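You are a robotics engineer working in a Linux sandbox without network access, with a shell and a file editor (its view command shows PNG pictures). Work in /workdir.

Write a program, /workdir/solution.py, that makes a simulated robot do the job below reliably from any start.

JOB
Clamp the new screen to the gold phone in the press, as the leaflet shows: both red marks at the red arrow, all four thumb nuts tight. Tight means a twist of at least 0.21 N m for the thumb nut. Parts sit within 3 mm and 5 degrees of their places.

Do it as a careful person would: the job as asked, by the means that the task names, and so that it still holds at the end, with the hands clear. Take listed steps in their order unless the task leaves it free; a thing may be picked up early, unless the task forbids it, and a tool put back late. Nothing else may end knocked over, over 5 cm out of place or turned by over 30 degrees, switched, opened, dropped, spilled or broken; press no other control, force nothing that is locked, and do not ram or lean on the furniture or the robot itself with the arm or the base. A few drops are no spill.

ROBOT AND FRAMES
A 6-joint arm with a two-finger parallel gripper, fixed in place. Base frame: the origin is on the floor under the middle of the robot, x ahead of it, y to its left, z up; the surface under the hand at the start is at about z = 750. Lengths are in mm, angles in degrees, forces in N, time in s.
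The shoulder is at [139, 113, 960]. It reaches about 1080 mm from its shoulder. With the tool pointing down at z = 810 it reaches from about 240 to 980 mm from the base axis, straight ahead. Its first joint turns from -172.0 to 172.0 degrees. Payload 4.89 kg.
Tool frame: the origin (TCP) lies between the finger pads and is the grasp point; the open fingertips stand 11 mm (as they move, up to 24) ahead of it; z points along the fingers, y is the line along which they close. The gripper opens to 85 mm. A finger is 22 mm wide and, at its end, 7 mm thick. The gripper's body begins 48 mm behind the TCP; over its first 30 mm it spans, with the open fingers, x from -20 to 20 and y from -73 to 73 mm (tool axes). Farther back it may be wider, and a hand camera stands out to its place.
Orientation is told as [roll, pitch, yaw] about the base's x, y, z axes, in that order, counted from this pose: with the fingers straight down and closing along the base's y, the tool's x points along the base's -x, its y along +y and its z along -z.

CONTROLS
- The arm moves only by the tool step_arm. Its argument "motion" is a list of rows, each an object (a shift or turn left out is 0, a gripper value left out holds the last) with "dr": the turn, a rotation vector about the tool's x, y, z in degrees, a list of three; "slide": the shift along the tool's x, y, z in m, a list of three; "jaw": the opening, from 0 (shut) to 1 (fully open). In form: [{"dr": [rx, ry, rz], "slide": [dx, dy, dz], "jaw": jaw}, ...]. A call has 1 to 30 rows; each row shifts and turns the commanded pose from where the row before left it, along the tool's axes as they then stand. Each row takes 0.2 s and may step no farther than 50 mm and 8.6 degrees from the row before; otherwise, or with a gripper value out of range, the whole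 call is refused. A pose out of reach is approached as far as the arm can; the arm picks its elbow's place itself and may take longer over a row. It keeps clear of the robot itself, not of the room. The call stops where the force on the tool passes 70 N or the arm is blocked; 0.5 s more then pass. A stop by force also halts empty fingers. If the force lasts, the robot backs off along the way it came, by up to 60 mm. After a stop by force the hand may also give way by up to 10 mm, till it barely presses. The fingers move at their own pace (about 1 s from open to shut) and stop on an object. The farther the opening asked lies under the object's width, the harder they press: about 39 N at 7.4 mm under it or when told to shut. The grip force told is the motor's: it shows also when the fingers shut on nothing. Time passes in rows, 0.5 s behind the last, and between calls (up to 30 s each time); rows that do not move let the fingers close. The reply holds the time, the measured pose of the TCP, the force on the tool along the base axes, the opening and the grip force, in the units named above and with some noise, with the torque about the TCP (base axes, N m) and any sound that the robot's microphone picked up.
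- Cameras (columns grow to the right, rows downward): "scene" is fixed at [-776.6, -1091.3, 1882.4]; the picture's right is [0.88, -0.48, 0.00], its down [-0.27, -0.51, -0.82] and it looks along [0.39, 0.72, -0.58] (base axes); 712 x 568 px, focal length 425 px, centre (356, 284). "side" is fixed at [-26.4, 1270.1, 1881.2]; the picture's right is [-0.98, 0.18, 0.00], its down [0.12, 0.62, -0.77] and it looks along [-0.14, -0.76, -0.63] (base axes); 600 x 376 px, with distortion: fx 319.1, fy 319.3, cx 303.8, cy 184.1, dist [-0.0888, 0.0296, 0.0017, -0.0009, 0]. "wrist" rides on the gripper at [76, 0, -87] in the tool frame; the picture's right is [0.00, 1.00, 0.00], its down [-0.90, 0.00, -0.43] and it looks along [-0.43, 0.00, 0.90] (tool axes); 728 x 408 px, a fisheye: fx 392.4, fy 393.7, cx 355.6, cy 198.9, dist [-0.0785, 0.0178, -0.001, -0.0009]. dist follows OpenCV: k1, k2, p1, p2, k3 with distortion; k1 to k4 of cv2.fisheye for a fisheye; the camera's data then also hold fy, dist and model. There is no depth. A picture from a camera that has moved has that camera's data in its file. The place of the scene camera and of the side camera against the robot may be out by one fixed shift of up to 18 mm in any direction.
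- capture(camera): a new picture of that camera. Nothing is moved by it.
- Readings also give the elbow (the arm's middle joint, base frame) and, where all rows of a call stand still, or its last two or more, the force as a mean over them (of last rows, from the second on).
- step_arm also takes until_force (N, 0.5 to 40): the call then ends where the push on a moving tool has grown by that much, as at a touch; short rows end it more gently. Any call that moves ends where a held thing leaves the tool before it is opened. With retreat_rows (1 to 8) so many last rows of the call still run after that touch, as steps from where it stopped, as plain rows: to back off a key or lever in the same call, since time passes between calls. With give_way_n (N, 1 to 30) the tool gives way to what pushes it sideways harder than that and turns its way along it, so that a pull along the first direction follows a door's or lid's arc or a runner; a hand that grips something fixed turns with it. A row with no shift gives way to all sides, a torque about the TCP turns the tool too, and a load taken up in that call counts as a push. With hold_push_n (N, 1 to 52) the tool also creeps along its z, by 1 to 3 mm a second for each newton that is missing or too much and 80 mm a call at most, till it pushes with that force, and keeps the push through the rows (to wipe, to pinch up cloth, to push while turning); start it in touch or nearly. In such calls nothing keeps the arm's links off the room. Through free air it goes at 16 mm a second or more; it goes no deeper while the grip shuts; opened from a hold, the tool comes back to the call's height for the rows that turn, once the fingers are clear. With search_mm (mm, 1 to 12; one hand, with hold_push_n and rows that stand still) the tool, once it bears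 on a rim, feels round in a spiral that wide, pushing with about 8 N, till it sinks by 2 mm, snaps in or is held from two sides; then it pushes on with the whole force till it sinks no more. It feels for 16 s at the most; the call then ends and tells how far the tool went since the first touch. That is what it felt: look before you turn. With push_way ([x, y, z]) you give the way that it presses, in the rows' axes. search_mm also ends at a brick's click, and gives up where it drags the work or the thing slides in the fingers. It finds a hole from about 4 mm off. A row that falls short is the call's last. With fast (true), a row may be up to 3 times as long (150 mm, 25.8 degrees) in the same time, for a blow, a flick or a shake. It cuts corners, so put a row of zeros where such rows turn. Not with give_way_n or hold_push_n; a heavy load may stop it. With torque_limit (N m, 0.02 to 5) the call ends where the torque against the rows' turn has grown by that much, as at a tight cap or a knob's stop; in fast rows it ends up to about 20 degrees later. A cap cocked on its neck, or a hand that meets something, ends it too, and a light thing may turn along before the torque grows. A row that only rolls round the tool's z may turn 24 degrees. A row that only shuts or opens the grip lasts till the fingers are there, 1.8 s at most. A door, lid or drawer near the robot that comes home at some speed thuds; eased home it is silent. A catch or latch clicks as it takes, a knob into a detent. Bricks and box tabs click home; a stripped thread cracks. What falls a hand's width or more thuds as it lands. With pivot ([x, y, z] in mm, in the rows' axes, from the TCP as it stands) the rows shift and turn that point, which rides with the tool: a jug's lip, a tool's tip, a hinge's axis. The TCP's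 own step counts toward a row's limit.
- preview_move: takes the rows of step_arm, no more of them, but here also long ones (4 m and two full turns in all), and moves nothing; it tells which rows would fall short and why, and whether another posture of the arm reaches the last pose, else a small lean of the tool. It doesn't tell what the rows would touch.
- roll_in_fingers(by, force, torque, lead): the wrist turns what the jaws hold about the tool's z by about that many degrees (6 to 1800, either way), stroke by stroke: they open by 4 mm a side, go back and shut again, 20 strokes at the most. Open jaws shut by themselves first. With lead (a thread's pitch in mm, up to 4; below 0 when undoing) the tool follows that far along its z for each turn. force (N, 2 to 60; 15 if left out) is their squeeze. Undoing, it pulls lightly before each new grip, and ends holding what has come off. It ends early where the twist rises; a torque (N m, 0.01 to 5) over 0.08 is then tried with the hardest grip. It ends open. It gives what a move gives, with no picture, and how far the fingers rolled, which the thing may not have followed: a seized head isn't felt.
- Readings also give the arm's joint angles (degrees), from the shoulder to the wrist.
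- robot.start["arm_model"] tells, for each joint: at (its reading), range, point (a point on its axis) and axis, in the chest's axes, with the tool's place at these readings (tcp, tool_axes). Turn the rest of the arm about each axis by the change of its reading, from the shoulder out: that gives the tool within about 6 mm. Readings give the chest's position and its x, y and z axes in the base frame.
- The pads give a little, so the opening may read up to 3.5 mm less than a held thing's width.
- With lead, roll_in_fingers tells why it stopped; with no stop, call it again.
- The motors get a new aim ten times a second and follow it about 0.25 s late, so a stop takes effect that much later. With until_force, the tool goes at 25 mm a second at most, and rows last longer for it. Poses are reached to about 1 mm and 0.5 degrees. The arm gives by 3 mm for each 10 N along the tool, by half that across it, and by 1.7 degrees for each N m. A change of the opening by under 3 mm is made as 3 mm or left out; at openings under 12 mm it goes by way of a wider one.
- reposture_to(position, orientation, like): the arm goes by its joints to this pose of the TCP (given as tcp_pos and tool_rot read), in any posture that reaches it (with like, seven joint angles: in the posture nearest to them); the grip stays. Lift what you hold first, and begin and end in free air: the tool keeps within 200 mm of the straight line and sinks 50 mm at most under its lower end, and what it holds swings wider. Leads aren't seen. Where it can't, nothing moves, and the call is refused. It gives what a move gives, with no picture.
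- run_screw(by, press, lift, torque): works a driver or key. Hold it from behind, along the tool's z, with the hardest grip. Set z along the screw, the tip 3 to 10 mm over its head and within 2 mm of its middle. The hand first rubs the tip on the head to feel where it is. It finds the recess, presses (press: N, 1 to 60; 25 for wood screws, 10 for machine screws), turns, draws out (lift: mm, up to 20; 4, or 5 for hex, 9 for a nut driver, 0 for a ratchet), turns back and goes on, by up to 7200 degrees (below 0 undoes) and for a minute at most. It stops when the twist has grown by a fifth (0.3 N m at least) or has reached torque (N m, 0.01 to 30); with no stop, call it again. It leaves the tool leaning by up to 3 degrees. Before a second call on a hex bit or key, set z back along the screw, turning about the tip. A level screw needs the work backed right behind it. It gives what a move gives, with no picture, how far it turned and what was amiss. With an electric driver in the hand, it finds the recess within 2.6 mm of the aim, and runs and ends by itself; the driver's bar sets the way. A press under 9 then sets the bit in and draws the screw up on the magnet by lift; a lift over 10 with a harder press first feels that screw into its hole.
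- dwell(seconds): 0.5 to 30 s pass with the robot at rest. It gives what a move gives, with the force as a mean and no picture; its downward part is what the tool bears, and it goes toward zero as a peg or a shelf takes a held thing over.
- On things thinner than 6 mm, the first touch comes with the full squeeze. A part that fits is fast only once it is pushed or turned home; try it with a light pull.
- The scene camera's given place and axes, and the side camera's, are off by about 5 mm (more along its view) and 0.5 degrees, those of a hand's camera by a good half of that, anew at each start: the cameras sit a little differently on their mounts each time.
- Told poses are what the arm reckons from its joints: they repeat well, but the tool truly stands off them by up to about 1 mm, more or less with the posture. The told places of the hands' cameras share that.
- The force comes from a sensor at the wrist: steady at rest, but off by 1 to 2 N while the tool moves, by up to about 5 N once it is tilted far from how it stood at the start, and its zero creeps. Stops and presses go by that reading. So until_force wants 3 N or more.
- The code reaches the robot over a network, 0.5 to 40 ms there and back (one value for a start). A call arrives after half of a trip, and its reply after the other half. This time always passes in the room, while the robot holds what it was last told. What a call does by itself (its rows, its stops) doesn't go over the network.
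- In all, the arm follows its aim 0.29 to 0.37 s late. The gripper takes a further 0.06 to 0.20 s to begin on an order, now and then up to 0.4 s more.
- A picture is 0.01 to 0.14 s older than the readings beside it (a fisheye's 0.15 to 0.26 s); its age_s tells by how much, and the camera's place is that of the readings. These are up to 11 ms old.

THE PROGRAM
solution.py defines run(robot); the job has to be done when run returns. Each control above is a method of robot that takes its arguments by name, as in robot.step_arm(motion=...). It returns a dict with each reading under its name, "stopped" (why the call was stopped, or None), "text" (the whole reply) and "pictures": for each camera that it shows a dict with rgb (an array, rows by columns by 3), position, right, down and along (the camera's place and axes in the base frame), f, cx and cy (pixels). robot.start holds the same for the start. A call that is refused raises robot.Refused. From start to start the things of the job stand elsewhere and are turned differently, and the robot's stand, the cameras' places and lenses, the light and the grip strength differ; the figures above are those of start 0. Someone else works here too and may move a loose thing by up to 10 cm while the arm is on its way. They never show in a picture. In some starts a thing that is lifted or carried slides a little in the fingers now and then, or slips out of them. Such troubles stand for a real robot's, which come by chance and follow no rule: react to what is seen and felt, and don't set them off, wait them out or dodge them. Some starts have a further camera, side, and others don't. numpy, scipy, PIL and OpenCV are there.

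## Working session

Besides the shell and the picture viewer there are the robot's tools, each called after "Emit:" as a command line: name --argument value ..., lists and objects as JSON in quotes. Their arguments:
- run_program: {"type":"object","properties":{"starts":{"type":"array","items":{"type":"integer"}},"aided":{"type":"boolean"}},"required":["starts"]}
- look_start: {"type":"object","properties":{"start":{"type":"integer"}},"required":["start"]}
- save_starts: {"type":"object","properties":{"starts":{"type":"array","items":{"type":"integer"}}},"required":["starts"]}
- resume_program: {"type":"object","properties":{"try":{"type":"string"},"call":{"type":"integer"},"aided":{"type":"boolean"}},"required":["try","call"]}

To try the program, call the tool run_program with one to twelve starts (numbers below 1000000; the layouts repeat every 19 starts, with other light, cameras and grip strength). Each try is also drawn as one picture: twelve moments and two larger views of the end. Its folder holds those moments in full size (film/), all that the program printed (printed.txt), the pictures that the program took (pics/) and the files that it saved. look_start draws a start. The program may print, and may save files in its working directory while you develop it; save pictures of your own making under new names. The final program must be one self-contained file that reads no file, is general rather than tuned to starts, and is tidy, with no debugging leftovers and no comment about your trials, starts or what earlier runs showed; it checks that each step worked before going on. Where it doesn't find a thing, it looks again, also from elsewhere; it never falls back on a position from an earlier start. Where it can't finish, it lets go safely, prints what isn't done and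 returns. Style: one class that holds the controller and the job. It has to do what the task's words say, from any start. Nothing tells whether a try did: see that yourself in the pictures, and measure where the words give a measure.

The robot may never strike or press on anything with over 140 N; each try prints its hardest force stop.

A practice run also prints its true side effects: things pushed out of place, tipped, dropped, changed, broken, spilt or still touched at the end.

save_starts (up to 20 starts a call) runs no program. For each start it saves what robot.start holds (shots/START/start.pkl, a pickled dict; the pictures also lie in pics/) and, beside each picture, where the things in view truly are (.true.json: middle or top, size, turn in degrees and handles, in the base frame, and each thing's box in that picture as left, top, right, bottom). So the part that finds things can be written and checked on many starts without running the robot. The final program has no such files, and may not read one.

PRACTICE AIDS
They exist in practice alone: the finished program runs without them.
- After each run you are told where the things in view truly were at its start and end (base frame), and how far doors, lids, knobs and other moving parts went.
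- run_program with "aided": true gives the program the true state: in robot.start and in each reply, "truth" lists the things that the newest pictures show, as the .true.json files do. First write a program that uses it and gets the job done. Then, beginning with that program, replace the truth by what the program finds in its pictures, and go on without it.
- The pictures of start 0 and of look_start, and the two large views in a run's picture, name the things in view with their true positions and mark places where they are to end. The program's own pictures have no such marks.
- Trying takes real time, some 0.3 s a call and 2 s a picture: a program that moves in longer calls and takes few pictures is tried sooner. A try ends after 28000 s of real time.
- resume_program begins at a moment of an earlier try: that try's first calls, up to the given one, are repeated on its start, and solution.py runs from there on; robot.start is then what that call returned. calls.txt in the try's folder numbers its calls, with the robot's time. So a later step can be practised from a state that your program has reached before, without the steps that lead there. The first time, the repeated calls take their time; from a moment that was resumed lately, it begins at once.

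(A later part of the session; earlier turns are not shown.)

```bash
cd /workdir && sed -n 420,934p src/b_job.py
```

```text
        yield from self.sightings(part)
        ahead = self.bearing_of(self.press)
        for stations in (product(((370, 6), (560, -12)), (-36, -12, 12, 36)),
                         product(((330, 20), (450, 0), (580, -12)), (60, 40, 20, 0, -20, -40, -60))):
            self.rise(295)
            self.jaw(0)
            self.views = [self.look_over(ahead + offset, *station) for station, offset in stations]
            yield from self.sightings(part)

    def forget(self, part, pose):
        for view in self.views:
            hide(view, pose, box(part, 0))

    def follow_press(self, view, slack=2.5):
        """Take over the press's pose from a view if it is off by more than slack; False if it isn't seen."""
        marker, place = self.marker
        expected = self.press @ place
        pose = track(marker, expected, [view])
        if pose is None:
            pose = locate_flat(variant(marker, rests=(place[2, 3],)), expected, view, self.level, 150)
        if pose is not None:
            turn = wrap(bearing(pose[:, 0]) - bearing(expected[:, 0]), marker.period)
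            if max(apart(pose, expected), 1.5 * abs(turn)) > slack:
                press = flat(pose[:3, 3], bearing(expected[:, 0]) + turn) @ np.linalg.inv(place)
                self.press = flat((*press[:2, 3], self.level), bearing(press[:, 0]))
        return pose is not None

    def find_press_again(self):
        """Look at the press from higher up, from one side after the other."""
        for turn, height in ((0, 250), (-60, 250), (60, 250), (0, 350)):
            yaw = self.bearing_of(self.press) + turn
            view = self.look_from(self.press[:3, 3] + height * UP - 40 * heading(yaw), yaw, 0)
            if self.part:
                self.check_grip(view)
            if self.follow_press(view):
                return
        raise RuntimeError('the press is no longer seen')

    def place_of(self, part):
        """Where a flat part belongs."""
        return self.press @ (self.phone_place if part is SCREEN else np.eye(4)) @ frame((0, 0, part.seat))

    def stud_top(self, stud):
        return transform(self.press, self.studs)[stud]

    def over_stud(self, stud):
        """Tool pose that has the camera nearly over a stud and the rest of the plate in view."""
        top = self.stud_top(stud)
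        roll = self.roll(hand(top, bearing(self.press[:3, 3] - top)))
        return self.upright((*top[:2], self.level + CRUISE + 6), np.clip(roll, -150, 150)) @ frame((-55, 0, 0))

    # --------------------------------------------------------------------------- handling one part

    def failures(self, tool):
        """How often a grasp much like this one has failed."""
        return sum(apart(tool, snag) < 8 and abs(tool[:3, 1] @ snag[:3, 1]) > 0.9
                   and abs(abs(tool[2, 1]) - abs(snag[2, 1])) < 0.06 for snag in self.snags)

    def flat_grasp(self, part, pose, view):
        """Tool pose across a flat part, near its middle and as square as can be, that lets the wrist set it down."""
        lean, half = np.degrees(np.arcsin(pose[2, 1])), part.size[2] / 2
        shifts, shares = (range(-45, 46, 9), (0, 0.5, 1)) if self.snags and part is not PLATE else ((0,), (0,))
        tools, costs = [], []
        for shift, share, turn in product(shifts, shares, (0, 180)):
            slant = min(max(share * abs(lean), abs(lean) - 28), 22)
            depth = half - part.tips + part.width / 2 * np.sin(np.radians(slant))
            tool = pose @ frame((shift, 0, half), (-np.sign(lean) * slant, 0, 0)) @ hand((0, 0, -depth), turn)
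            tips = transform(tool, list(product((-11, 11), (-part.opening / 2, part.opening / 2), (0,))))
            tool = tool @ frame((0, 0, min(0.0, tips[:, 2].min() - self.level - 0.5) - fingertip(part.width)))
            laying = abs(self.roll(self.place_of(part) @ between(pose, tool))) if part.period == 360 else 0
            tools.append(tool)
            costs.append(max(abs(self.roll(tool)), laying) + 2000 * (laying > ROLL_LIMIT - 2) + 4 * abs(shift)
                         + slant + 3 * min(self.strain(tool), 100) + 120 * self.failures(tool) ** 2)
        return tools[np.argmin(costs + 600 * clutter(part, pose, view, tools))]

    def ring_grasp(self, part, pose, view):
        """Tool pose on a ring that is in reach, clear of its neighbours and as square as can be."""
        floor = max(self.level, transform(pose, box(part, -2))[:, 2].min() - 1)
        tools, costs = [], []
        for spin, pitch in product(range(0, 360, 10), (0, -15, -25, -35, 15, 25, 35, 60, 75, 90, 145)):
            deeper = 4 * (pitch > 35)
            tool = pose @ hand((0, 0, part.tips + deeper / 3), spin, pitch) @ frame((0, 0, deeper))
            lowest = tool[2, 3] - 11 * abs(tool[2, 0]) - floor
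            tool = moved(tool, max(0.0, 2 - lowest) * UP) @ frame((0, 0, -fingertip(part.width)))
            if abs(tool[2, 1]) < 0.1 and tool[2, 2] < 0 and tilt(tool) < 38:
                tools.append(tool)
                costs.append(self.strain(tool) + (12 + abs(pitch) / 5) * bool(pitch) + 40 * self.failures(tool))
        if not np.isfinite(costs).any():
            return None
        return tools[np.argmin(costs + 60 * clutter(part, pose, view, tools))]

    def look_beside(self, grasp):
        self.travel(max((grasp @ frame((0, side, -105)) for side in (-65, 65)),
                        key=lambda tool: min(40, self.clearance(tool)) - self.swing(tool)[1] / 100))
        return self.look()

    def approach_flat(self, part, pose, view):
        """Measure a flat part from beside its grasp and from over it, till both agree: pose, view and grasp."""
        for _ in range(5):
            planned, view = pose, self.look_beside(self.flat_grasp(part, pose, view))
            pose = locate_flat(part, planned, view, self.level, 150)
            if pose is None:
                break
            if apart(pose, planned) > 25:
                continue
            grasp = self.flat_grasp(part, pose, view)
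            self.travel(grasp @ frame((0, 0, -85)))
            found = range_flat(part, pose, [view, self.look()], self.level)
            if found is not None:
                pose = found if tilt(found) > 3 else flat(found[:3, 3], bearing(found[:, 0]))
                grasp = self.flat_grasp(part, pose, view)
                if length(turn_of(between(grasp, self.tool))) < 15:
                    return pose, view, grasp
        return None

    def approach_ring(self, part, pose, view):
        """Measure a ring from beside its grasp and from over it, till both agree: pose, view and grasp."""
        for _ in range(5):
            planned, grasp = pose, self.ring_grasp(part, pose, view)
            if grasp is None:
                break
            view = self.look_beside(grasp)
            found = locate_ring(part, planned, [view], self.level, 150)
            if found is None:
                break
            pose = flat(found[:3, 3])
            if apart(pose, planned) > 15:
                continue
            self.travel(moved(grasp, (pose - planned)[:3, 3] * (1, 1, 0)) @ frame((0, 0, -70)))
            found = locate_ring(part, found, [view, self.look()], self.level, 0)
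            if found is not None:
                if not self.may_lie(found):
                    break
                pose = found if tilt(found) > 9 else flat(found[:3, 3])
                if tilt(between(planned, found)) < 9.5:
                    return pose, view, moved(grasp, (pose - planned)[:3, 3])
        return None

    def approach_fallen(self, part, pose):
        """Measure a ring that lies on its edge or upside down and get ready to grasp it: pose, view and grasp."""
        for _ in range(3 if part.fallen else 0):
            guess, top = pose, (*pose[:2, 3], self.level + CRUISE + 6)
            over = min((hand(top, yaw) @ frame((-55, 0, 0)) for yaw in range(0, 360, 20)), key=self.strain)
            if self.strain(over) == np.inf:
                break
            views = self.look_twice(over)
            shape, pose = locate_fallen(part, guess, views, self.level) or (None, None)
            if shape is None or not self.may_lie(pose):
                break
            if apart(pose, guess) < 15:
                for skew, turn in product((0, 12, -12), range(0, 360, shape.period or 360)):
                    ring = flat(pose[:3, 3], bearing(pose[:, 0]) + skew + turn) @ shape.ring
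                    grasp = self.ring_grasp(part, ring, views[-1])
                    if grasp is not None:
                        self.travel(grasp @ frame((0, 0, -70)))
                        return ring, views[-1], grasp
                break
        return None

    def holding(self):
        return self.gap < self.part.width + 2.5 and self.reply['grasp_force'] > 1

    def check_grip(self, view):
        """Measure how the part sits in the fingers and blank it out of the view; False if it isn't seen there."""
        part, known = self.part, self.tool @ self.grip
        shape = variant(part, outline=part.outline * np.r_[1, self.gap / part.width if part.soft else 1, np.ones(7)])
        pose, _ = climb(shape, known, [view], 3, (0, 2, 4) if part.period else (0,))
        fit = refine(shape, pose, [view], (4, 0.5, 3, 0.3, 4, 0.5) if part.period else (3, 0.3, 0.5, 0, 1, 0))
        before, after = contrast(shape, np.array([known, fit.pose]), [view], 1.0)
        if fit.support > 0.85 or (fit.support > 0.4 and after > before + 0.08):
            self.grip = between(self.tool, fit.pose)
        hide(view, self.tool @ self.grip, box(part, 1))
        return self.holding() and max(before, after) > 0.1

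    def reach_round(self, part, grasp):
        """Bring the open fingers down round a part, after a failure more narrowly; False if they are blocked."""
        if self.snags:
            self.jaw(part.width + 7)
            grasp = grasp @ frame((0, 0, 2 * (part is SCREEN)))  # so thin a part needs the tips on the bench
        self.move(grasp @ frame((0, 0, -55)))
        if not self.feel(grasp):
            if between(self.tool, grasp)[2, 3] > 4:
                return False
            if part is not SCREEN:
                self.move(self.aim @ frame((0, 0, fingertip(self.gap) - fingertip(part.width) - 1.5)))
        return True

    def take(self, part, pose, grasp):
        """Close the fingers on a part and lift it; False if that fails."""
        if self.reach_round(part, grasp):
            self.jaw(part.squeeze)
            self.settle()
            self.part, self.grip = part, centred(between(self.tool, pose), part)
            if self.holding():
                self.move(self.aim @ frame((0, 0, -12)), 6)
                self.rise()
                self.check_grip(self.look())
            if self.holding():
                return True
            self.let_go()
        self.snags.append(grasp)
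        self.rise()
        return False

    def fetch(self, part, hints):
        """Find a part, at the hinted places first, and take it up; returns how it lay."""
        approach = self.approach_flat if part.period else self.approach_ring
        for guess, view in islice(chain(hints, self.search(part)), 14):
            pose, self.snags = guess, []
            for _ in range(7):
                self.jaw(part.opening)
                found = approach(part, pose, view) or self.approach_fallen(part, pose)
                if found is None:
                    break
                pose, view, grasp = found
                if part.period and not self.in_press(pose):
                    self.homes.setdefault(part.name, pose)
                if self.take(part, pose, grasp):
                    self.forget(part, pose)
                    self.snags = []
                    return pose
            self.forget(part, guess)
        raise RuntimeError(f'no {part.name} could be found and taken up')

    def let_go(self):
        self.jaw(self.part.width + 11)
        self.part = self.grip = None
        self.rise(CRUISE + 12)

    def tool_for(self, place):
        """The tool pose that brings the held part to a place, by its easiest turn."""
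        turns = np.arange(0, 360, self.part.period or 360)
        return min((place @ flat((0, 0, 0), turn) @ np.linalg.inv(self.grip) for turn in turns),
                   key=lambda tool: abs(self.roll(tool)))

    def height_over(self, place):
        return (self.tool @ self.grip)[2, 3] - place[2, 3]

    def line_up(self, place):
        """Bring the held part right over a place; False if it is no longer in the fingers."""
        above = moved(place, (self.part.hover + self.level - place[2, 3]) * UP)
        self.travel(self.tool_for(above))
        for _ in range(3):
            if not self.check_grip(self.look()):
                return False
            if apart(self.tool_for(above), self.tool) < 1.5:
                break
            self.move(self.tool_for(above))
        return True

    def lower(self, goal, place, play):
        """Push the held part gently toward a tool pose; True if it then stands within play of its place."""
        self.move(goal, 3, until_force=self.part.push)
        if self.part.period and self.height_over(place) > play:
            self.check_grip(self.look())
        return self.height_over(place) < play

    def nest(self, place):
        """Lower the held part between the corner guides. If caught, shift it from its raised end, else aside."""
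        for aside in (0.8, -1.6, 0):
            goal = self.tool_for(moved(place, -self.part.beyond * UP))
            self.move(moved(goal, (self.tool[2, 3] - goal[2, 3]) * UP))
            if self.lower(goal, place, self.part.play):
                return True
            if not self.holding():
                break
            pose = self.tool @ self.grip
            place = place @ frame((-np.sign(pose[2, 0]), 0, 0) if tilt(pose) > 0.6 else (0, aside, 0))
            self.move(moved(self.aim, 4 * UP))
        return False

    def slip_on(self, place):
        """Lower the held part over the studs, feeling round for the holes where it is caught."""
        goal, play = self.tool_for(moved(place, -self.part.beyond * UP)), self.part.play
        for _ in range(3):
            if self.lower(goal, place, play) or not self.holding():
                break
            self.step([{'slide': [0, 0, 0]}] * 3, hold_push_n=4, search_mm=4)
            if 'it sank' in (self.reply['stopped'] or ''):
                play = max(play, 4)
            self.aim, goal = self.tool, moved(self.tool, min(0.0, -self.part.beyond - self.height_over(place)) * UP)
        return self.height_over(place) < play

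    def set_down(self, place):
        """Lower the held part into its place in the press; False if it is caught on the way."""
        return self.line_up(place) and (self.nest if self.part.hover < STUD_HEIGHT else self.slip_on)(place)

    def put_aside(self):
        """Set the held part down where it lay, a ring as upright as can be where the plate lay; place and view."""
        place = self.homes.get(self.part.name, self.homes.get(PLATE.name))
        if self.part.period:
            tool = self.tool_for(place)
        else:
            pitch = min(48.0, wrap(np.degrees(np.arctan2(self.grip[0, 2], -self.grip[2, 2])) - 60) + 60)
            tool = min((hand(place[:3, 3] + 8 * UP, yaw, pitch) @ frame((0, 0, -fingertip(self.gap)))
                        for yaw in range(0, 360, 15)), key=self.strain)
        self.travel(moved(tool, 30 * UP))
        for _ in range(3):
            self.feel(moved(tool, -6 * UP))
            if self.tool[2, 3] < tool[2, 3] + 6:
                break
        self.let_go()
        return flat(place[:3, 3], bearing(place[:, 0])), self.look()

    # ------------------------------------------------------------------------------------- the job

    def lay(self):
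        """Carry the held flat part to the press; True once it is down in its place, or lost."""
        part, side = self.part, 0
        for _ in range(3):
            over = backed(self.tool_for(self.place_of(part)), self.level + CRUISE + 10)
            aside = 65 + 0.8 * part.size[1]
            self.travel(sorted((over @ frame((0, y, 0)) for y in (-aside, aside)),
                               key=lambda tool: abs(length(tool[:2, 3] - self.shoulder[:2]) - 450))[side])
            view = self.look()
            if not self.check_grip(view):
                break
            if not self.follow_press(view):
                side = 1 - side
            elif self.set_down(self.place_of(part)) or not self.holding():
                return True
        return not self.holding()

    def fit_flat(self, part):
        """Put a flat part into the press; returns its pose in the press."""
        hints = []
        for _ in range(5):
            leaning = tilt(self.fetch(part, hints)) > 3 and part is not PLATE
            if leaning or abs(self.grip[0, 3]) > 30 or not self.lay():
                hints = [self.put_aside()]
                self.find_press_again()
                continue
            self.let_go()
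            views = self.look_twice(self.aim)
            if part is not PLATE:
                self.marker = (BASE, np.eye(4))
                self.follow_press(views[-1], 0)
            place = self.place_of(part)
            pose = track(part, place, views)
            if pose is not None and length((pose - place)[:3, 3]) < 2.7 and length(turn_of(between(place, pose))) < 3.5:
                pose = between(self.press, pose)
                return flat((*pose[:2, 3], part.seat), bearing(pose[:, 0]))
            hints = [(place, views[-1])]
        raise RuntimeError(f'the {part.name} is not in its place')

    def find_stud(self, stud):
        """Look at a stud from above and bring its place up to date."""
        for _ in range(3):
            self.travel(self.over_stud(stud))
            view = self.look()
            self.check_grip(view)
            if not self.follow_press(view):
                self.find_press_again()
            elif apart(self.over_stud(stud), self.tool) < 10:
                expected = frame(self.stud_top(stud))
                for shape in STUD_TOPS:
                    fit = refine(shape, expected, [view], (2, 2, 0, 0, 0, 0))
                    if fit.support > 0.65 and contrast(shape, fit.pose[None], [view], 0.6)[0] > 0.45:
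                        self.studs[stud, :2] = between(self.press, fit.pose)[:2, 3]
                        break
                return

    def thread(self, stud):
        """Carry the held ring to a stud; True once it is down on it, or lost."""
        for _ in range(3):
            self.find_stud(stud)
            place = flat((*self.stud_top(stud)[:2], self.level + self.part.seat), yaw_and_lean(self.aim)[0])
            if not self.holding() or self.set_down(place) or not self.holding():
                return True
        return False

    def ring_on(self, part, stud):
        """The pose of the buffer or nut on a stud, seen from two sides; None if there is none."""
        for _ in range(3):
            over = self.over_stud(stud)
            views = self.look_twice(over)
            if not self.follow_press(views[-1]):
                self.find_press_again()
            if apart(over, self.over_stud(stud)) < 15:
                break
        wall = variant(part, outline=part.outline[:-10])
        poses = frame([(*self.stud_top(stud)[:2], self.level + part.seat + rise) for rise in range(-14, 24, 2)])
        pose, score = climb(wall, poses[contrast(wall, poses, views, 2).argmax()], views, 2, (0, 1, 2))
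        fit = refine(wall, pose, views, (2, 2, 2, 0, 0, 0))
        return fit.pose if score > 0.5 and fit.support > 0.5 else None

    def fit_ring(self, part, stud):
        """Put a buffer or a nut on a stud; returns its pose there."""
        hints = []
        for _ in range(8):
            if not self.part:
                self.fetch(part, hints)
            if tilt(self.grip) > 6 or abs(self.grip[0, 3]) > 4 or not self.thread(stud):
                hints = [self.put_aside()]
                continue
            self.let_go()
            hints, pose = [], self.ring_on(part, stud)
            if pose is not None:
                if pose[2, 3] < self.level + part.seat + 4 + 3 * part.soft:
                    return pose
                self.jaw(part.opening)
                grasp = self.upright(pose[:3, 3] + (part.tips + fingertip(part.width)) * UP)
                self.travel(backed(grasp, self.level + CRUISE + 25))
                self.take(part, pose, grasp)
        raise RuntimeError(f'{part.name} {stud + 1} is not on its stud')

    def nut_on(self, stud):
        pose = self.ring_on(NUT, stud)
        if pose is None:
            raise RuntimeError(f'thumb nut {stud + 1} is no longer seen on its stud')
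        return pose

    def nut_grasp(self, nut):
        return self.upright(nut[:3, 3] + (NUT.tips - 1 + fingertip(NUT.width)) * UP, -90)

    def straddle(self, nut):
        """Lower the open fingers round a nut on its stud; False if they meet something."""
        self.jaw(NUT_FREE)
        self.travel(backed(self.nut_grasp(nut), self.level + CRUISE + 6))
        return self.feel(self.nut_grasp(nut))

    def spin(self, nut, strokes):
        """Give a loose nut so many half turns; False if it comes to bear before that."""
        free = True
        for stroke in range(strokes if self.straddle(nut) else 0):
            if stroke:
                self.step(rolls(-180))
                self.move(self.nut_grasp(moved(nut, -stroke * PITCH / 2 * UP)))
            self.jaw(NUT.squeeze)
            free = self.step(rolls(180), torque_limit=SNUG)
            self.jaw(NUT_FREE)
            if not free:
                break
        self.rise(CRUISE + 6)
        return free

    def run_down(self, stud, nut):
        """Spin a nut down till it stands just clear of its buffer."""
        strokes = FREE_STROKES
        for _ in range(5):
            self.spin(nut, strokes)
            nut = self.nut_on(stud)
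            strokes = round(FREE_STROKES + 2 * (nut[2, 3] - self.level - NUT.seat) / PITCH)
            if strokes < 5:
                return
            strokes = min(strokes, FREE_STROKES) - 2
        raise RuntimeError(f'thumb nut {stud + 1} does not run down its stud')

    def ease(self, stud, torque, most, opening):
        """Turn a nut by small steps till it bears a twist; the highest twist, and how far it gave under load."""
        twist = peak = gave = turned = 0
        if self.straddle(self.nut_on(stud)):
            self.settle()
            zero = self.reply['ft_torque'][2]
            self.jaw(opening)
            while peak < torque and turned < most and not (peak > ENOUGH and twist < peak - 0.08):
                angle = 2.5 if twist > SNUG else 5
                turned, gave = turned + angle, gave + angle * (twist > SNUG)
                if not self.step(rolls(angle)):
                    break
                twist = self.reply['ft_torque'][2] - zero
                peak = max(peak, twist)
            self.jaw(NUT_FREE)
        self.rise(CRUISE + 6)
        return peak, gave

    def tighten(self):
        """Draw the nuts down evenly and crosswise, round by round, till none of them gives any more."""
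        loose = range(4)
        for _ in range(14):
            loose = [stud for stud in loose if self.ease(stud, SNUG, 90, NUT.squeeze)[0] < SNUG]
        for again, opening in enumerate((21, 21, 20, 0, 0, 0)):
            results = [self.ease(stud, TIGHT, 180, opening) for stud in range(4)]
            if again and all(peak > ENOUGH and gave < 12 for peak, gave in results):
                return
        raise RuntimeError('the thumb nuts are not all tight')

    def build(self):
        """Work through the leaflet, ticking off each step."""
        self.survey()
        self.phone_place = moved(self.fit_flat(PHONE), -PHONE.seat * UP)
        self.todo.remove('phone')
        self.fit_flat(SCREEN)
        self.todo.remove('screen')
        self.marker = (PAD, self.fit_flat(PAD))
        self.todo.remove('foam pad')
        self.marker = (PLATE_RIM, self.fit_flat(PLATE))
        self.todo.remove('pressure plate')
        for stud in range(4):
            self.fit_ring(BUFFER, stud)
        self.todo.remove('buffers')
        for stud in range(4):
            self.run_down(stud, self.fit_ring(NUT, stud))
        self.todo.remove('thumb nuts')
        self.tighten()
        self.todo.remove('tightening')

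    def withdraw(self):
        """Set down whatever is still held and take the open hand well clear."""
        if self.part and self.holding():
            self.put_aside()
        self.jaw(max(self.gap, NUT_FREE))
        self.rise(200)

    def run(self):
        for task in (self.build, self.withdraw):
            try:
                task()
            except (RuntimeError, ValueError, self.robot.Refused) as trouble:
                print(f'Stopped: {trouble}.')
        print(f'Not done: {", ".join(self.todo)}.' if self.todo else 'The screen is clamped to the phone.')


def run(robot):
    ScreenPress(robot).run()
```

```bash
cd /workdir && cat src/c_dev.py; cat mk.sh ev.sh; cat mkstate.py; cat mkres.py; cat x_drop.py; ls
```

```text
# ---- development only
import pickle, functools, traceback, time
np.set_printoptions(suppress=True, linewidth=220, precision=2)
TRUE_NAMES = {'stud': 'xx', 'press': 'press base', 'phone': 'gold phone', 'screen': 'new screen', 'foam pad': 'foam pad', 'pressure plate': 'pressure plate', 'buffer': 'buffer', 'thumb nut': 'thumb nut'}
LOG = []
import builtins
TRACE = open('trace.txt', 'w')
def tprint(*a): builtins.print(*a, file=TRACE, flush=True)
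CAP = [None]
_mv = make_view
def show(x):
    if isinstance(x, np.ndarray) and x.shape == (4, 4):
        if x[2, 2] < 0: return 'T<%.1f %.1f %.1f y%.1f t%.1f>' % (*x[:3, 3], yaw_and_lean(x)[0], tilt(x))
        return 'P<%.1f %.1f %.1f y%.1f t%.1f>' % (*x[:3, 3], bearing(x[:, 0]), tilt(x))
    if isinstance(x, SimpleNamespace): return getattr(x, 'name', None) or ('view%s' % getattr(x, 'n', '') if hasattr(x, 'rgb') else 'fit')
    if isinstance(x, (tuple, list)): return '(' + ' '.join(show(y) for y in x) + ')'
    if isinstance(x, float): return '%.2f' % x
    return str(x)
DEPTH = [0]; JOB = [None]
def truth(job, name, near=None):
    T = [t for t in ((CAP[0] if CAP[0] and CAP[0]['_t'] == job.reply['time_s'] else job.reply).get('truth') or []) if TRUE_NAMES[name] in t['name'] and 'centre' in t]
    if near is not None and T: T = [min(T, key=lambda t: length(np.subtract(t['centre'][:2], near[:2, 3])))]
    return ' '.join('TRUE[%s z%s y%s t%s]' % (t['centre'][:2], t.get('foot_top_z'), round(wrap(t.get('yaw', 0) + 90)), t.get('tilt')) for t in T)
def traced(name, f, method=True):
    @functools.wraps(f)
    def g(*a, **k):
        job = JOB[0]
        if name in ('fetch', 'lay', 'fit_flat', 'fit_ring', 'survey', 'tighten', 'set_down', 'run_down', 'twist', 'thread', 'put_aside', 'find_press_again', 'approach_ring'):
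            tprint('  ' * DEPTH[0] + '> ' + name, show(a[method:]), 't=%.0f' % job.reply['time_s'])
        DEPTH[0] += 1
        try: r = f(*a, **k)
        finally: DEPTH[0] -= 1
        extra = ''
        if name in ('locate', 'track'): extra = truth(job, a[0].name, a[1]) + ' #%d' % (len(LOG) - 1)
        if name == 'follow_press': extra = show(job.press) + truth(job, 'press')
        if name == 'check_grip': extra = 'gap %.1f f%.0f grip %s %s at %s %s #%d' % (job.gap, job.reply['grasp_force'], job.grip[:3, 3], turn_of(DOWN @ job.grip @ flat((0, 0, 0), 0 if job.grip[1, 1] > 0 else 180)), show(job.tool @ job.grip), truth(job, job.part.name, job.tool), len(LOG) - 1)
        if name in ('feel', 'set_down'): extra = show(job.tool) + ' F%s' % job.reply['wrist_force'] + (truth(job, job.part.name, job.tool) if job.part else '')
        if name == 'move':
            if k.get('until_force', 4) > 4 or ('until_force' in k and a[2] == 3): tprint('  ' * DEPTH[0] + 'push', r, show(job.tool), 'gap', job.gap, truth(job, job.part.name, job.tool) if job.part else '')
            if r or 'until_force' in k: return r
            extra = show(job.tool) + str(job.reply['stopped'])[:150]
        tprint('  ' * DEPTH[0] + name, show(a[method:]) if name not in ('check_grip', 'follow_press', 'approach_flat', 'approach_ring', 'take', 'ring_grasp', 'locate') else '', '->', show(r), extra) if name not in ('fit_flat', 'fit_ring', 'lay', 'survey', 'fetch') else None
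        return r
    return g
for n in ('move', 'feel', 'find_press', 'survey', 'follow_press', 'approach_flat', 'approach_ring', 'approach_fallen', 'check_grip', 'take', 'fetch', 'find_press_again', 'set_down', 'lay', 'fit_flat', 'fit_ring', 'tighten', 'run_down', 'ring_grasp', 'sightings', 'find_stud', 'regrip', 'ring_on', 'ease', 'spin', 'thread', 'put_aside'):
    if hasattr(ScreenPress, n): setattr(ScreenPress, n, traced(n, getattr(ScreenPress, n)))
locate_flat = traced('locate', locate_flat, False); range_flat = traced('locate', range_flat, False); locate_ring = traced('locate', locate_ring, False); track = traced('track', track, False); locate_fallen = traced('locate', locate_fallen, False)
def _log(self, tag): r = self.reply; tprint('  ' * DEPTH[0] + tag, show(self.tool), 'F', r['wrist_force'], 'T', r['ft_torque'][2], 'gap', self.gap, r['grasp_force'], (r['stopped'] or '')[:130], truth(self, self.part.name if self.part else 'thumb nut', self.tool), r['text'][:260].replace('\n', ' ') if tag == 'search' else '')
_step = ScreenPress.step
def step(self, rows, **k):
    r = _step(self, rows, **k)
    if 'search_mm' in k: _log(self, 'search')
    elif 'torque_limit' in k: _log(self, 'stroke')
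    elif len(rows) == 1 and list(rows[0]) == ['dr']: _log(self, 'nudge')
    return r
ScreenPress.step = step
_refine = refine
def refine(part, pose, views, spread, mount=None):
    f = _refine(part, pose, views, spread, mount)
    if JOB[0].press is not None or mount is not None: tprint('  ' * DEPTH[0] + '. refine %s sup %.2f seen %.2f sc %.2f' % (part.name, f.support, f.seen, contrast(part, f.pose[None], views, 1.5)[0]), show(f.pose))
    return f
_look = ScreenPress.look
def look(self):
    v = _look(self); v.n = len(LOG)
    LOG.append(dict(pic=CAP[0]['pictures']['wrist'], tool=self.tool, gap=self.gap, truth=CAP[0].get('truth'), part=self.part and self.part.name, grip=self.grip, press=self.press, t=self.reply['time_s']))
    return v
ScreenPress.look = look
def dump(job):
    pickle.dump(dict(log=LOG, mount=job.mount, level=job.level, press=job.press, marker=job.marker[1], studs=job.studs, bias=job.bias, homes=job.homes, cloud=job.obstacles.data), open('log.pkl', 'wb'))
class Spy:
    def __init__(s, r): s._r = r
    def __getattr__(s, n): return getattr(s._r, n)
    last = {}
    def step_arm(s, **k):
        r = s._r.step_arm(**k); job = JOB[0]
        if job.press is not None and job.marker[0] is PLATE_RIM:
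            for t in r.get('truth') or []:
                if 'centre' in t and (t['name'] in ('yellow buffer', 'blue pressure plate', 'orange foam pad', 'new screen')) and t['centre'][2] < 798 and job.in_press(frame(t['centre'])):
                    key = t['name'][:6] + str(int(np.argmin([apart(frame(t['centre']), frame(job.stud_top(i))) for i in range(4)])) if 'buffer' in t['name'] else '')
                    now = (t['foot_top_z'], t['tilt'])
                    if s.last.get(key) != now and not job.part: tprint('WATCH t=%.1f' % r['time_s'], key, now, 'rows', len(k['motion']), list(k['motion'][0])); s.last[key] = now
        return r
    def capture(s, **k):
        CAP[0] = r = s._r.capture(**k); r['_t'] = JOB[0].reply['time_s']; return r
def run(robot):
    job = JOB[0] = ScreenPress(Spy(robot)); t0 = time.time()
    try: job.run()
    except Exception: tprint(traceback.format_exc()); print(traceback.format_exc()[-300:])
    print('END t=%.0f real=%.0f cpu=%.0f' % (job.reply['time_s'], time.time() - t0, time.process_time())); dump(job)
#!/bin/sh
# mk.sh [dev [extra]]
cd /workdir; cat src/a_vision.py src/b_job.py > solution.py
[ "$1" = dev ] && cat src/c_dev.py >> solution.py
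[ -n "$2" ] && cat $2 >> solution.py
python -m py_compile solution.py && wc -l solution.py
#!/bin/bash
# ev.sh run [from] [n]: compact list of events
sed -e 's/^ *//' -e 's/ t0\.[0-9]>/>/g' -e 's/\.0\([],]\)/\1/g' runs/$1/trace.txt | awk "/${2:-fit_flat}/{p=1} p" | python3 -c "
import sys,re
last=''
for l in sys.stdin:
    l=l.strip(); T=' '.join(re.findall(r'TRUE(\[\[.*?t\d+\])',l)); n=re.findall(r'#\d+',l)
    if l.startswith('locate'): last=l; continue
    if l.startswith('> fit_'): print('\n'+l[2:],end=': ')
    elif l.startswith('DROP'): print('DROP',end=' ')
    elif l.startswith('move'): print('MOVE!'+re.sub(r'.*-> False ','',l)[:75],end=' ')
    elif l.startswith('approach_fallen'): print('\n  fallen',l[19:65] if 'None' not in l else 'None',' '.join(re.findall(r'TRUE(\[\[.*?t\d+\])',last)),*re.findall(r'#\d+',last),end=' ')
    elif l.startswith('approach_') and 'None' in l: print('appr0',*re.findall(r'#\d+',last),end=' ')
    elif l.startswith('take'): print('take' if 'True' in l else 'TAKE!',end=' ')
    elif l.startswith('> put_aside'): print('aside',end=' ')
    elif l.startswith('search'): print('search',end=' ')
    elif l.startswith('sightings'): print('s%d'%l.count('P<'),end=' ')
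    elif l.startswith('set_down') : print('down' if '-> True' in l else 'DOWN!'+T,end=' ')
    elif l.startswith('ring_on') and 'None' in l: print('on0',end=' ')
    elif l.startswith('> find_press_again'): print('FPA',end=' ')
    elif l.startswith('> tighten'): print('\ntighten',l[-7:]); break
print()
" | head -${3:-80} | cut -c1-${W:-330}
import sys
from dv import *
D=load(sys.argv[1])
print("def restore(job):")
for k in ('mount','press','studs','bias'): print(f"    job.{k} = np.array({np.asarray(D[k]).tolist()})")
print(f"    job.level = {D['level']}; job.marker = (PLATE_RIM, np.array({D['marker'].tolist()}))")
print(f"    job.homes = {{k: np.array(v) for k, v in {({k:v.tolist() for k,v in D.get('homes',{}).items()})}.items()}}")
print("    job.note(job.robot.dwell(seconds=0.5)); job.aim = job.tool")
# mkres.py run:start:time:PART ... -> x_res.py (resume harness for flat parts)
import sys
from dv import *
S={}
for a in sys.argv[1:]:
    r,s,t,p=a.split(':'); D=load(f'{r}_start{s}'); L=min(D['log'],key=lambda l:abs(l['t']-float(t)))
    S[tuple(L['tool'][:3,3].round().tolist())]=dict(part=p,mount=D['mount'].tolist(),press=L['press'].tolist(),bias=np.asarray(D['bias']).tolist(),level=float(D['level']),homes={k:v.tolist() for k,v in D['homes'].items()},cloud=D['cloud'].round().tolist())
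open('x_res.py','w').write('''
STATES = %r
def build(self):
    S = STATES[min(STATES, key=lambda k: length(self.tool[:3, 3] - k))]
    self.mount, self.press, self.bias, self.level = np.array(S['mount']), np.array(S['press']), np.array(S['bias']), S['level']
    self.homes = {k: np.array(v) for k, v in S['homes'].items()}; self.avoid(np.array(S['cloud']))
    self.settle(); self.aim = self.tool; part = globals()[S['part']]
    self.marker = (PAD, frame((0, 0, PAD.seat))) if part is PLATE else (BASE, np.eye(4))
    _fetch = self.fetch; first = [(self.place_of(part), self.look())]
    def fetch(p, hints):
        h = hints or list(first); first.clear(); return _fetch(p, h)
    self.fetch = fetch
    tprint('RESULT', show(self.fit_flat(part)))
ScreenPress.build = build
''' % S)

# dev: let every ring fall once on its way, and only put the nuts on
import random
_thread = ScreenPress.thread
DROPPED = set()
def thread(self, stud):
    key = (self.part.name, stud)
    if key not in DROPPED:
        DROPPED.add(key)
        goal = self.over_stud(stud)
        share = random.uniform(0.15, 0.8)
        poses = self.path(self.aim, goal, 25)
        n = max(2, int(share * len(poses)))
        rows = [{'dr': turn_of(row).tolist(), 'slide': (row[:3, 3] / 1000).tolist()} for row in between(poses[:-1], poses[1:])][:min(30, n + 3)]
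        if min(length(p[:2, 3] - self.press[:2, 3]) for p in poses[:n + 3]) > 0:
            rows[max(0, len(rows) - 4)]['jaw'] = (self.part.width + 8) / 85
            self.step(rows); self.jaw(self.part.squeeze)
            tprint('DROP', show(self.tool))
    return _thread(self, stud)
ScreenPress.thread = thread
ScreenPress.run_down = lambda self, stud, nut: self.spin(nut, 2)
ScreenPress.tighten = lambda self: None
__pycache__
base.py
corr0.npy
corr0b.npy
crop.py
data.py
dv.py
ev.sh
ex1.py
ex10.py
ex11.py
ex12.py
ex2.py
ex3.py
ex4.py
ex5.py
ex6.py
ex7.py
ex8.py
ex9.py
fit.py
geo1.py
geo2.py
geo3.py
lst.py
lst.txt
m.py
mk.sh
mkres.py
mkstate.py
mont.py
nud.py
nud.sh
pairs.pkl
pick.py
pics
runs
shots
show.py
solution.py
src
start0
t1.py
t10.py
t11.py
t12.py
t13.py
t14.py
t15.py
t16.py
t17.py
t18.py
t19.py
t2.py
t20.py
t21.py
t22.py
t23.py
t3.py
t4.py
t5.py
t6.py
t7.py
t8.py
t9.py
tr.sh
v
vis.py
x1.py
x_drop.py
x_flat.py
x_res.py
```

```bash
cd /workdir && cat dv.py; cat nud.py; cat t23.py; grep -n "ring_on (thumb" runs/044_start38/trace.txt | head -20; sed -n '/> fit_ring (thumb nut 1/,$p' runs/044_start38/trace.txt | grep -v WATCH | cut -c1-230 | head -120
```

```text
import pickle,glob,sys,numpy as np,cv2,time
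exec(open('/workdir/src/a_vision.py').read()+open('/workdir/src/b_job.py').read())
np.set_printoptions(suppress=True,linewidth=200,precision=2)
NAMES={'press':'press base','phone':'gold phone','screen':'new screen','foam pad':'foam pad','pressure plate':'pressure plate','buffer':'buffer','thumb nut':'thumb nut'}
def load(run): return pickle.load(open(glob.glob(f'/workdir/runs/{run}/log.pkl')[0],'rb'))
def vw(D,i):
    l=D['log'][i]; v=make_view(l['pic'],D['mount']); hide_fingers(v,l['tool'],l['gap']); return v
def raw(D,i): return D['log'][i]['pic']['rgb'][...,::-1].copy()
def true(D,i,part): return [t for t in D['log'][i]['truth'] or [] if NAMES[part.name] in t['name'] and 'centre' in t]
def draw(im,v,part,pose,sc=1,col=(0,0,255)):
    P,_=silhouette(part,pose,v)
    for u in project(v,transform(pose,P)): cv2.circle(im,tuple(((u+.5)*sc-.5).round().astype(int)),1,col,-1)
def mont(ims,cols,f='/workdir/v/a.png'):
    ims=list(ims)
    while len(ims)%cols: ims.append(ims[0]*0)
    cv2.imwrite(f,np.vstack([np.hstack(ims[k:k+cols]) for k in range(0,len(ims),cols)]))
def sh(x): return 'P<%.1f %.1f %.1f y%.1f t%.1f>' % (*x[:3, 3], bearing(x[:, 0]), tilt(x))
if __name__=='__main__':
    D=load(sys.argv[1]); sc=float(sys.argv[3]); ims=[]
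    for i in sys.argv[4:]:
        im=cv2.resize(raw(D,int(i)),None,fx=sc,fy=sc,interpolation=cv2.INTER_AREA if sc<1 else cv2.INTER_CUBIC); cv2.putText(im,i,(5,18),0,.6,(255,0,255),2); ims.append(im)
    mont(ims,int(sys.argv[2]))
import sys,re
o=''
for l in open(f'/workdir/runs/{sys.argv[1]}/trace.txt'):
    l=l.strip()
    if l.startswith('nudge'):
        T=re.search(r' T (\S+) gap (\S+) (\S+)',l); y=re.search(r'\] y(-?\d+) t',l)
        o=o or 'g%s f%s y%s:'%(T[2],T[3],y and y[1]); o+=' %d'%round(float(T[1])*100); last=y and y[1]
    elif l.startswith('ease'): print(l[5:],o,'y',last if o else ''); o=''
# seat check and in-hand check replay
from dv import *
import re
PARTS={'phone':PHONE,'screen':SCREEN,'foam pad':PAD,'pressure plate':PLATE}
R={}
for d in sorted(glob.glob('runs/'+sys.argv[1]+'_*')):
    D=load(d[5:])
    for l in open(d+'/trace.txt'):
        m=re.match(r'\s*track \((.*?) P<(\S+) (\S+) (\S+) y(\S+) t\S+> \(view(\d+) view(\d+)\)',l)
        if m:
            part=PARTS[m[1]]; place=flat([float(x) for x in m.groups()[1:4]],float(m[5])); i,j=int(m[6]),int(m[7])
            p=track(part,place,[vw(D,i),vw(D,j)]); T=true(D,j,part)
            if p is None: print(d,m[1],'NONE',T and T[0]['centre']); continue
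            e=between(place,p); R.setdefault(m[1],[]).append((*e[:3,3],length(e[:3,3]),length(turn_of(e))))
            if length(e[:3,3])>1.8 or length(turn_of(e))>2: print(d,m[1],j,e[:3,3],turn_of(e),T and T[0]['centre'])
for k,v in R.items(): v=np.array(v); print(k,len(v),'mean',v.mean(0),'sd',v.std(0),'max',abs(v).max(0))
322:  ring_on (thumb nut 0) -> P<671.5 -97.3 810.8 y0.0 t0.0> 
343:  ring_on (thumb nut 0) -> P<671.4 -97.4 803.8 y0.0 t0.0> 
377:  ring_on (thumb nut 1) -> P<540.6 -197.8 810.3 y0.0 t0.0> 
396:  ring_on (thumb nut 1) -> P<540.4 -198.0 804.0 y0.0 t0.0> 
430:  ring_on (thumb nut 2) -> P<679.1 -178.4 812.2 y0.0 t0.0> 
455:  ring_on (thumb nut 2) -> None 
> fit_ring (thumb nut 1) t=618
  > fetch (thumb nut ()) t=618
    sightings (thumb nut) -> ((P<513.4 -424.1 754.0 y0.0 t0.0> view78) (P<573.9 -456.6 754.0 y0.0 t0.0> view82) (P<832.1 -489.5 754.0 y0.0 t0.0> view82)) 
    > approach_ring (thumb nut P<513.4 -424.1 754.0 y0.0 t0.0> view78) t=627
      ring_grasp  -> T<513.4 -424.1 783.6 y-80.0 t0.0> 
        . refine thumb nut sup 0.96 seen 1.00 sc 0.95 P<513.7 -422.1 754.0 y-0.3 t1.0>
      locate  -> P<513.7 -422.1 754.0 y-0.3 t1.0> TRUE[[511.0, -421.0] z[756.0, 771.0] y179 t0] #101
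        . refine thumb nut sup 0.93 seen 1.00 sc 0.92 P<512.6 -421.5 757.2 y-0.3 t1.2>
      locate  -> P<512.6 -421.5 757.2 y-0.3 t1.2> TRUE[[511.0, -421.0] z[756.0, 771.0] y179 t0] #102
    approach_ring  -> (P<512.6 -421.5 757.2 y0.0 t0.0> view101 T<512.6 -421.5 786.8 y-80.0 t0.0>) 
      feel (T<512.6 -421.5 786.8 y-80.0 t0.0>) -> True T<512.3 -421.6 786.6 y-79.9 t0.1> F[-0.5, -0.1, 0.1]
        . refine thumb nut sup 0.65 seen 0.74 sc 0.60 P<512.4 -421.9 829.5 y-79.9 t0.1>
      check_grip  -> True gap 27.3 f18 grip [ 0.07  0.   29.44] [0. 0. 0.] at P<512.3 -421.5 829.7 y-79.9 t0.1> TRUE[[511.0, -421.0] z[828.0, 843.0] y178 t0] #103
    take  -> True 
  > thread (1) t=646
        . refine thumb nut sup 0.71 seen 0.74 sc 0.44 P<584.1 -164.8 836.2 y37.2 t0.1>
      check_grip  -> True gap 27.3 f18 grip [ 0.07  0.   29.44] [0. 0. 0.] at P<583.6 -164.9 836.3 y37.2 t0.1> TRUE[[582.0, -166.0] z[835.0, 850.0] y-65 t0] #104
          . refine pressure plate sup 0.76 seen 0.62 sc 0.51 P<606.8 -148.2 783.9 y7.9 t0.1>
        track (pressure plate P<606.6 -148.3 784.1 y8.0 t0.0> (view104)) -> P<606.8 -148.2 783.9 y7.9 t0.1> TRUE[[605.0, -148.0] z[783.0, 811.0] y8 t0] #104
      follow_press  -> True P<606.0 -148.0 751.0 y7.9 t0.0>TRUE[[605.0, -148.0] z[750.0, 811.0] y8 t0]
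      . refine stud sup 1.00 seen 1.00 sc 0.99 P<540.4 -198.0 812.0 y0.0 t0.0>
    find_stud (1) -> None 
    > set_down (P<540.4 -198.0 809.7 y37.3 t0.0>) t=651
        . refine thumb nut sup 0.71 seen 0.74 sc 0.46 P<540.0 -198.3 818.9 y37.7 t0.3>
      check_grip  -> True gap 27.3 f18 grip [ 0.07  0.   29.44] [0. 0. 0.] at P<539.8 -197.8 818.7 y37.7 t0.1> TRUE[[538.0, -199.0] z[818.0, 833.0] y-64 t0] #105
      push False T<540.5 -197.6 839.7 y37.7 t0.1> gap 27.3 TRUE[[539.0, -198.0] z[809.0, 824.0] y-66 t0]
    set_down (P<540.4 -198.0 809.7 y37.3 t0.0>) -> True T<540.5 -197.6 839.7 y37.7 t0.1> F[0.1, 0.1, 0.9]TRUE[[539.0, -198.0] z[809.0, 824.0] y-66 t0]
  thread (1) -> True 
        . refine pressure plate sup 0.64 seen 0.80 sc 0.66 P<606.7 -148.6 784.1 y8.0 t0.1>
      track (pressure plate P<606.6 -148.3 784.1 y8.0 t0.0> (view107)) -> P<606.7 -148.6 784.1 y8.0 t0.1> TRUE[[605.0, -148.0] z[783.0, 811.0] y8 t0] #107
    follow_press  -> True P<606.0 -148.0 751.0 y7.9 t0.0>TRUE[[605.0, -148.0] z[750.0, 811.0] y8 t0]
    . refine thumb nut sup 0.85 seen 1.00 sc 0.74 P<540.6 -197.8 810.3 y0.0 t0.0>
  ring_on (thumb nut 1) -> P<540.6 -197.8 810.3 y0.0 t0.0> 
> run_down (1 P<540.6 -197.8 810.3 y0.0 t0.0>) t=663
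    feel (T<540.6 -197.8 838.8 y52.7 t0.0>) -> True T<540.4 -198.4 838.8 y52.6 t0.2> F[-1.1, -0.3, 0.9]
    stroke T<540.1 -198.2 838.0 y-127.6 t0.0> F [-5.3, 0.8, 1.3] T 0.05 gap 26.0 16.1  TRUE[[539.0, -198.0] z[808.0, 823.0] y119 t0] 
    stroke T<540.0 -198.2 837.7 y-127.5 t0.1> F [-3.8, -1.1, 0.4] T 0.02 gap 26.0 17.6  TRUE[[539.0, -198.0] z[808.0, 823.0] y-60 t0] 
    stroke T<539.9 -198.3 837.0 y-127.2 t0.3> F [-3.6, -3.3, -0.2] T 0.03 gap 26.0 17.6  TRUE[[539.0, -198.0] z[807.0, 822.0] y120 t0] 
    stroke T<540.0 -198.2 836.4 y-127.5 t0.1> F [-4.5, -3.3, -0.1] T 0.03 gap 26.0 18.1  TRUE[[539.0, -198.0] z[806.0, 821.0] y-60 t0] 
    stroke T<539.8 -198.6 835.5 y-127.2 t0.2> F [-4.2, -2.7, 0.4] T 0.04 gap 26.0 17.4  TRUE[[539.0, -198.0] z[806.0, 821.0] y120 t0] 
    stroke T<539.7 -198.6 835.7 y-127.5 t0.3> F [-4.0, -2.5, 0.4] T 0.02 gap 26.0 17.3  TRUE[[539.0, -198.0] z[805.0, 820.0] y-60 t0] 
    stroke T<539.9 -198.4 834.2 y-127.2 t0.3> F [-4.1, -2.9, 0.2] T 0.02 gap 26.0 17.7  TRUE[[539.0, -198.0] z[804.0, 819.0] y120 t0] 
    stroke T<539.7 -198.8 834.7 y-127.6 t0.1> F [-3.9, -2.9, 0.7] T 0.02 gap 26.0 18.2  TRUE[[539.0, -198.0] z[804.0, 819.0] y-60 t0] 
    stroke T<539.6 -198.8 833.0 y-127.7 t0.3> F [-4.1, -2.9, 0.1] T 0.04 gap 26.0 17.8  TRUE[[539.0, -198.0] z[803.0, 818.0] y119 t0] 
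    stroke T<539.6 -198.4 832.5 y-127.4 t0.2> F [-4.1, -2.4, 0.1] T 0.03 gap 26.0 17.3  TRUE[[539.0, -198.0] z[803.0, 818.0] y-60 t0] 
    stroke T<539.5 -198.7 831.9 y-127.5 t0.1> F [-3.5, -2.6, 0.3] T 0.06 gap 26.0 18.4  TRUE[[539.0, -198.0] z[802.0, 817.0] y120 t0] 
  spin (P<540.6 -197.8 810.3 y0.0 t0.0> 11) -> True 
        . refine pressure plate sup 0.68 seen 0.80 sc 0.68 P<606.4 -148.5 784.0 y7.9 t0.1>
      track (pressure plate P<606.6 -148.3 784.1 y8.0 t0.0> (view109)) -> P<606.4 -148.5 784.0 y7.9 t0.1> TRUE[[605.0, -148.0] z[783.0, 811.0] y8 t0] #109
    follow_press  -> True P<606.0 -148.0 751.0 y7.9 t0.0>TRUE[[605.0, -148.0] z[750.0, 811.0] y8 t0]
    . refine thumb nut sup 0.82 seen 1.00 sc 0.74 P<540.4 -198.0 804.0 y0.0 t0.0>
  ring_on (thumb nut 1) -> P<540.4 -198.0 804.0 y0.0 t0.0> 
run_down (1 P<540.6 -197.8 810.3 y0.0 t0.0>) -> None 
> fit_ring (thumb nut 2) t=771
  > fetch (thumb nut ()) t=771
    sightings (thumb nut) -> ((P<573.9 -456.6 754.0 y0.0 t0.0> view82) (P<832.1 -489.5 754.0 y0.0 t0.0> view82)) 
    > approach_ring (thumb nut P<573.9 -456.6 754.0 y0.0 t0.0> view82) t=776
      ring_grasp  -> T<573.9 -456.6 783.6 y-60.0 t0.0> 
        . refine thumb nut sup 0.96 seen 1.00 sc 0.91 P<575.7 -454.6 754.1 y-0.5 t0.7>
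      locate  -> P<575.7 -454.6 754.1 y-0.5 t0.7> TRUE[[573.0, -454.0] z[756.0, 771.0] y0 t0] #110
        . refine thumb nut sup 0.95 seen 1.00 sc 0.90 P<574.4 -454.3 757.0 y0.3 t1.4>
      locate  -> P<574.4 -454.3 757.0 y0.3 t1.4> TRUE[[573.0, -454.0] z[756.0, 771.0] y0 t0] #111
    approach_ring  -> (P<574.4 -454.3 757.0 y0.0 t0.0> view110 T<574.4 -454.3 786.6 y-60.0 t0.0>) 
      feel (T<574.4 -454.3 786.6 y-60.0 t0.0>) -> True T<574.6 -454.7 786.8 y-60.0 t0.2> F[-0.2, 0.2, 0.5]
        . refine thumb nut sup 0.73 seen 0.72 sc 0.65 P<574.5 -454.1 828.6 y-60.0 t0.4>
      check_grip  -> True gap 26.9 f18 grip [ 0.67  0.   29.81] [0.  0.2 0. ] at P<573.8 -453.4 828.7 y-60.0 t0.4> TRUE[[573.0, -453.0] z[828.0, 843.0] y0 t0] #112
    take  -> True 
  > thread (2) t=794
        . refine thumb nut sup 0.62 seen 0.74 sc 0.59 P<628.6 -180.6 835.4 y-177.7 t0.7>
      check_grip  -> True gap 26.9 f18 grip [ 0.67  0.   29.81] [0.  0.2 0. ] at P<628.8 -180.5 835.5 y-177.7 t0.5> TRUE[[629.0, -181.0] z[834.0, 850.0] y-117 t0] #113
          . refine pressure plate sup 0.74 seen 0.58 sc 0.49 P<605.9 -148.3 783.9 y7.9 t0.2>
        track (pressure plate P<606.6 -148.3 784.1 y8.0 t0.0> (view113)) -> P<605.9 -148.3 783.9 y7.9 t0.2> TRUE[[605.0, -148.0] z[783.0, 811.0] y8 t0] #113
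      follow_press  -> True P<606.0 -148.0 751.0 y7.9 t0.0>TRUE[[605.0, -148.0] z[750.0, 811.0] y8 t0]
      . refine stud sup 1.00 seen 1.00 sc 0.97 P<682.9 -178.4 812.0 y0.0 t0.0>
    find_stud (2) -> None 
    > set_down (P<682.9 -178.4 809.7 y-177.8 t0.0>) t=799
        . refine thumb nut sup 0.41 seen 0.74 sc 0.36 P<683.4 -178.9 819.1 y-177.8 t0.2>
      check_grip  -> True gap 26.9 f18 grip [ 0.67  0.   29.81] [0.  0.2 0. ] at P<683.3 -178.7 819.2 y-177.8 t0.3> TRUE[[683.0, -179.0] z[818.0, 833.0] y-117 t1] #114
      push False T<682.5 -178.1 839.9 y-177.8 t0.1> gap 27.3 TRUE[[679.0, -178.0] z[810.0, 827.0] y-100 t5]
    set_down (P<682.9 -178.4 809.7 y-177.8 t0.0>) -> True T<682.5 -178.1 839.9 y-177.8 t0.1> F[-0.6, -0.2, 0.8]TRUE[[679.0, -178.0] z[810.0, 827.0] y-100 t5]
  thread (2) -> True 
        . refine pressure plate sup 0.71 seen 0.76 sc 0.60 P<605.8 -148.6 784.1 y7.9 t0.2>
      track (pressure plate P<606.6 -148.3 784.1 y8.0 t0.0> (view116)) -> P<605.8 -148.6 784.1 y7.9 t0.2> TRUE[[605.0, -148.0] z[783.0, 811.0] y8 t0] #116
    follow_press  -> True P<606.0 -148.0 751.0 y7.9 t0.0>TRUE[[605.0, -148.0] z[750.0, 811.0] y8 t0]
    . refine thumb nut sup 0.69 seen 1.00 sc 0.81 P<679.1 -178.4 812.2 y0.0 t0.0>
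  ring_on (thumb nut 2) -> P<679.1 -178.4 812.2 y0.0 t0.0> 
> run_down (2 P<679.1 -178.4 812.2 y0.0 t0.0>) t=811
    feel (T<679.1 -178.4 840.8 y61.9 t0.0>) -> True T<679.3 -178.3 840.8 y62.2 t0.2> F[-0.4, 0.5, 0.4]
    stroke T<679.0 -178.1 840.4 y-118.0 t0.1> F [-0.3, 0.5, -0.2] T 0.01 gap 26.0 18.1  TRUE[[678.0, -179.0] z[809.0, 831.0] y85 t10] 
    stroke T<679.5 -178.3 840.6 y-118.3 t0.1> F [-0.5, -0.2, 0.2] T 0.0 gap 22.5 0.1  TRUE[[671.0, -97.0] z[802.0, 817.0] y91 t0] 
    stroke T<679.3 -178.7 839.1 y-117.8 t0.3> F [-0.3, 0.3, 0.5] T 0.02 gap 22.5 0.0  TRUE[[671.0, -97.0] z[802.0, 817.0] y91 t0] 
    stroke T<679.3 -178.8 839.0 y-117.8 t0.1> F [-0.6, 0.2, 0.2] T -0.02 gap 22.5 0.0  TRUE[[671.0, -97.0] z[802.0, 817.0] y91 t0] 
    stroke T<679.5 -178.6 838.2 y-118.0 t0.1> F [0.6, 0.6, 0.5] T 0.01 gap 22.5 0.1  TRUE[[671.0, -97.0] z[802.0, 817.0] y91 t0] 
    stroke T<679.1 -178.4 837.6 y-118.4 t0.3> F [-0.6, 0.5, 0.2] T -0.01 gap 21.6 0.0  TRUE[[671.0, -97.0] z[802.0, 817.0] y91 t0] 
    stroke T<679.2 -178.1 836.8 y-117.9 t0.1> F [-1.1, 0.4, 0.5] T -0.01 gap 21.6 0.0  TRUE[[671.0, -97.0] z[802.0, 817.0] y91 t0] 
    stroke T<679.2 -178.0 836.8 y-118.3 t0.2> F [0.0, 0.7, -0.4] T 0.01 gap 21.6 0.2  TRUE[[671.0, -97.0] z[802.0, 817.0] y91 t0] 
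    stroke T<679.3 -179.1 835.8 y-117.9 t0.2> F [-0.2, 0.1, 0.2] T 0.01 gap 21.6 0.0  TRUE[[671.0, -97.0] z[802.0, 817.0] y91 t0] 
    stroke T<678.3 -177.9 835.2 y-118.1 t0.1> F [-0.2, 0.4, -0.9] T 0.01 gap 21.6 0.0  TRUE[[671.0, -97.0] z[802.0, 817.0] y91 t0] 
    stroke T<679.4 -178.8 834.3 y-118.1 t0.1> F [-0.4, -0.2, -0.5] T 0.01 gap 21.6 0.1  TRUE[[671.0, -97.0] z[802.0, 817.0] y91 t0] 
  spin (P<679.1 -178.4 812.2 y0.0 t0.0> 11) -> True 
        . refine pressure plate sup 0.82 seen 0.74 sc 0.62 P<605.8 -148.4 784.0 y7.9 t0.2>
      track (pressure plate P<606.6 -148.3 784.1 y8.0 t0.0> (view118)) -> P<605.8 -148.4 784.0 y7.9 t0.2> TRUE[[605.0, -148.0] z[783.0, 811.0] y8 t0] #118
    follow_press  -> True P<606.0 -148.0 751.0 y7.9 t0.0>TRUE[[605.0, -148.0] z[750.0, 811.0] y8 t0]
    . refine thumb nut sup 0.11 seen 1.00 sc 0.04 P<681.0 -178.4 829.0 y0.0 t0.0>
  ring_on (thumb nut 2) -> None 
```

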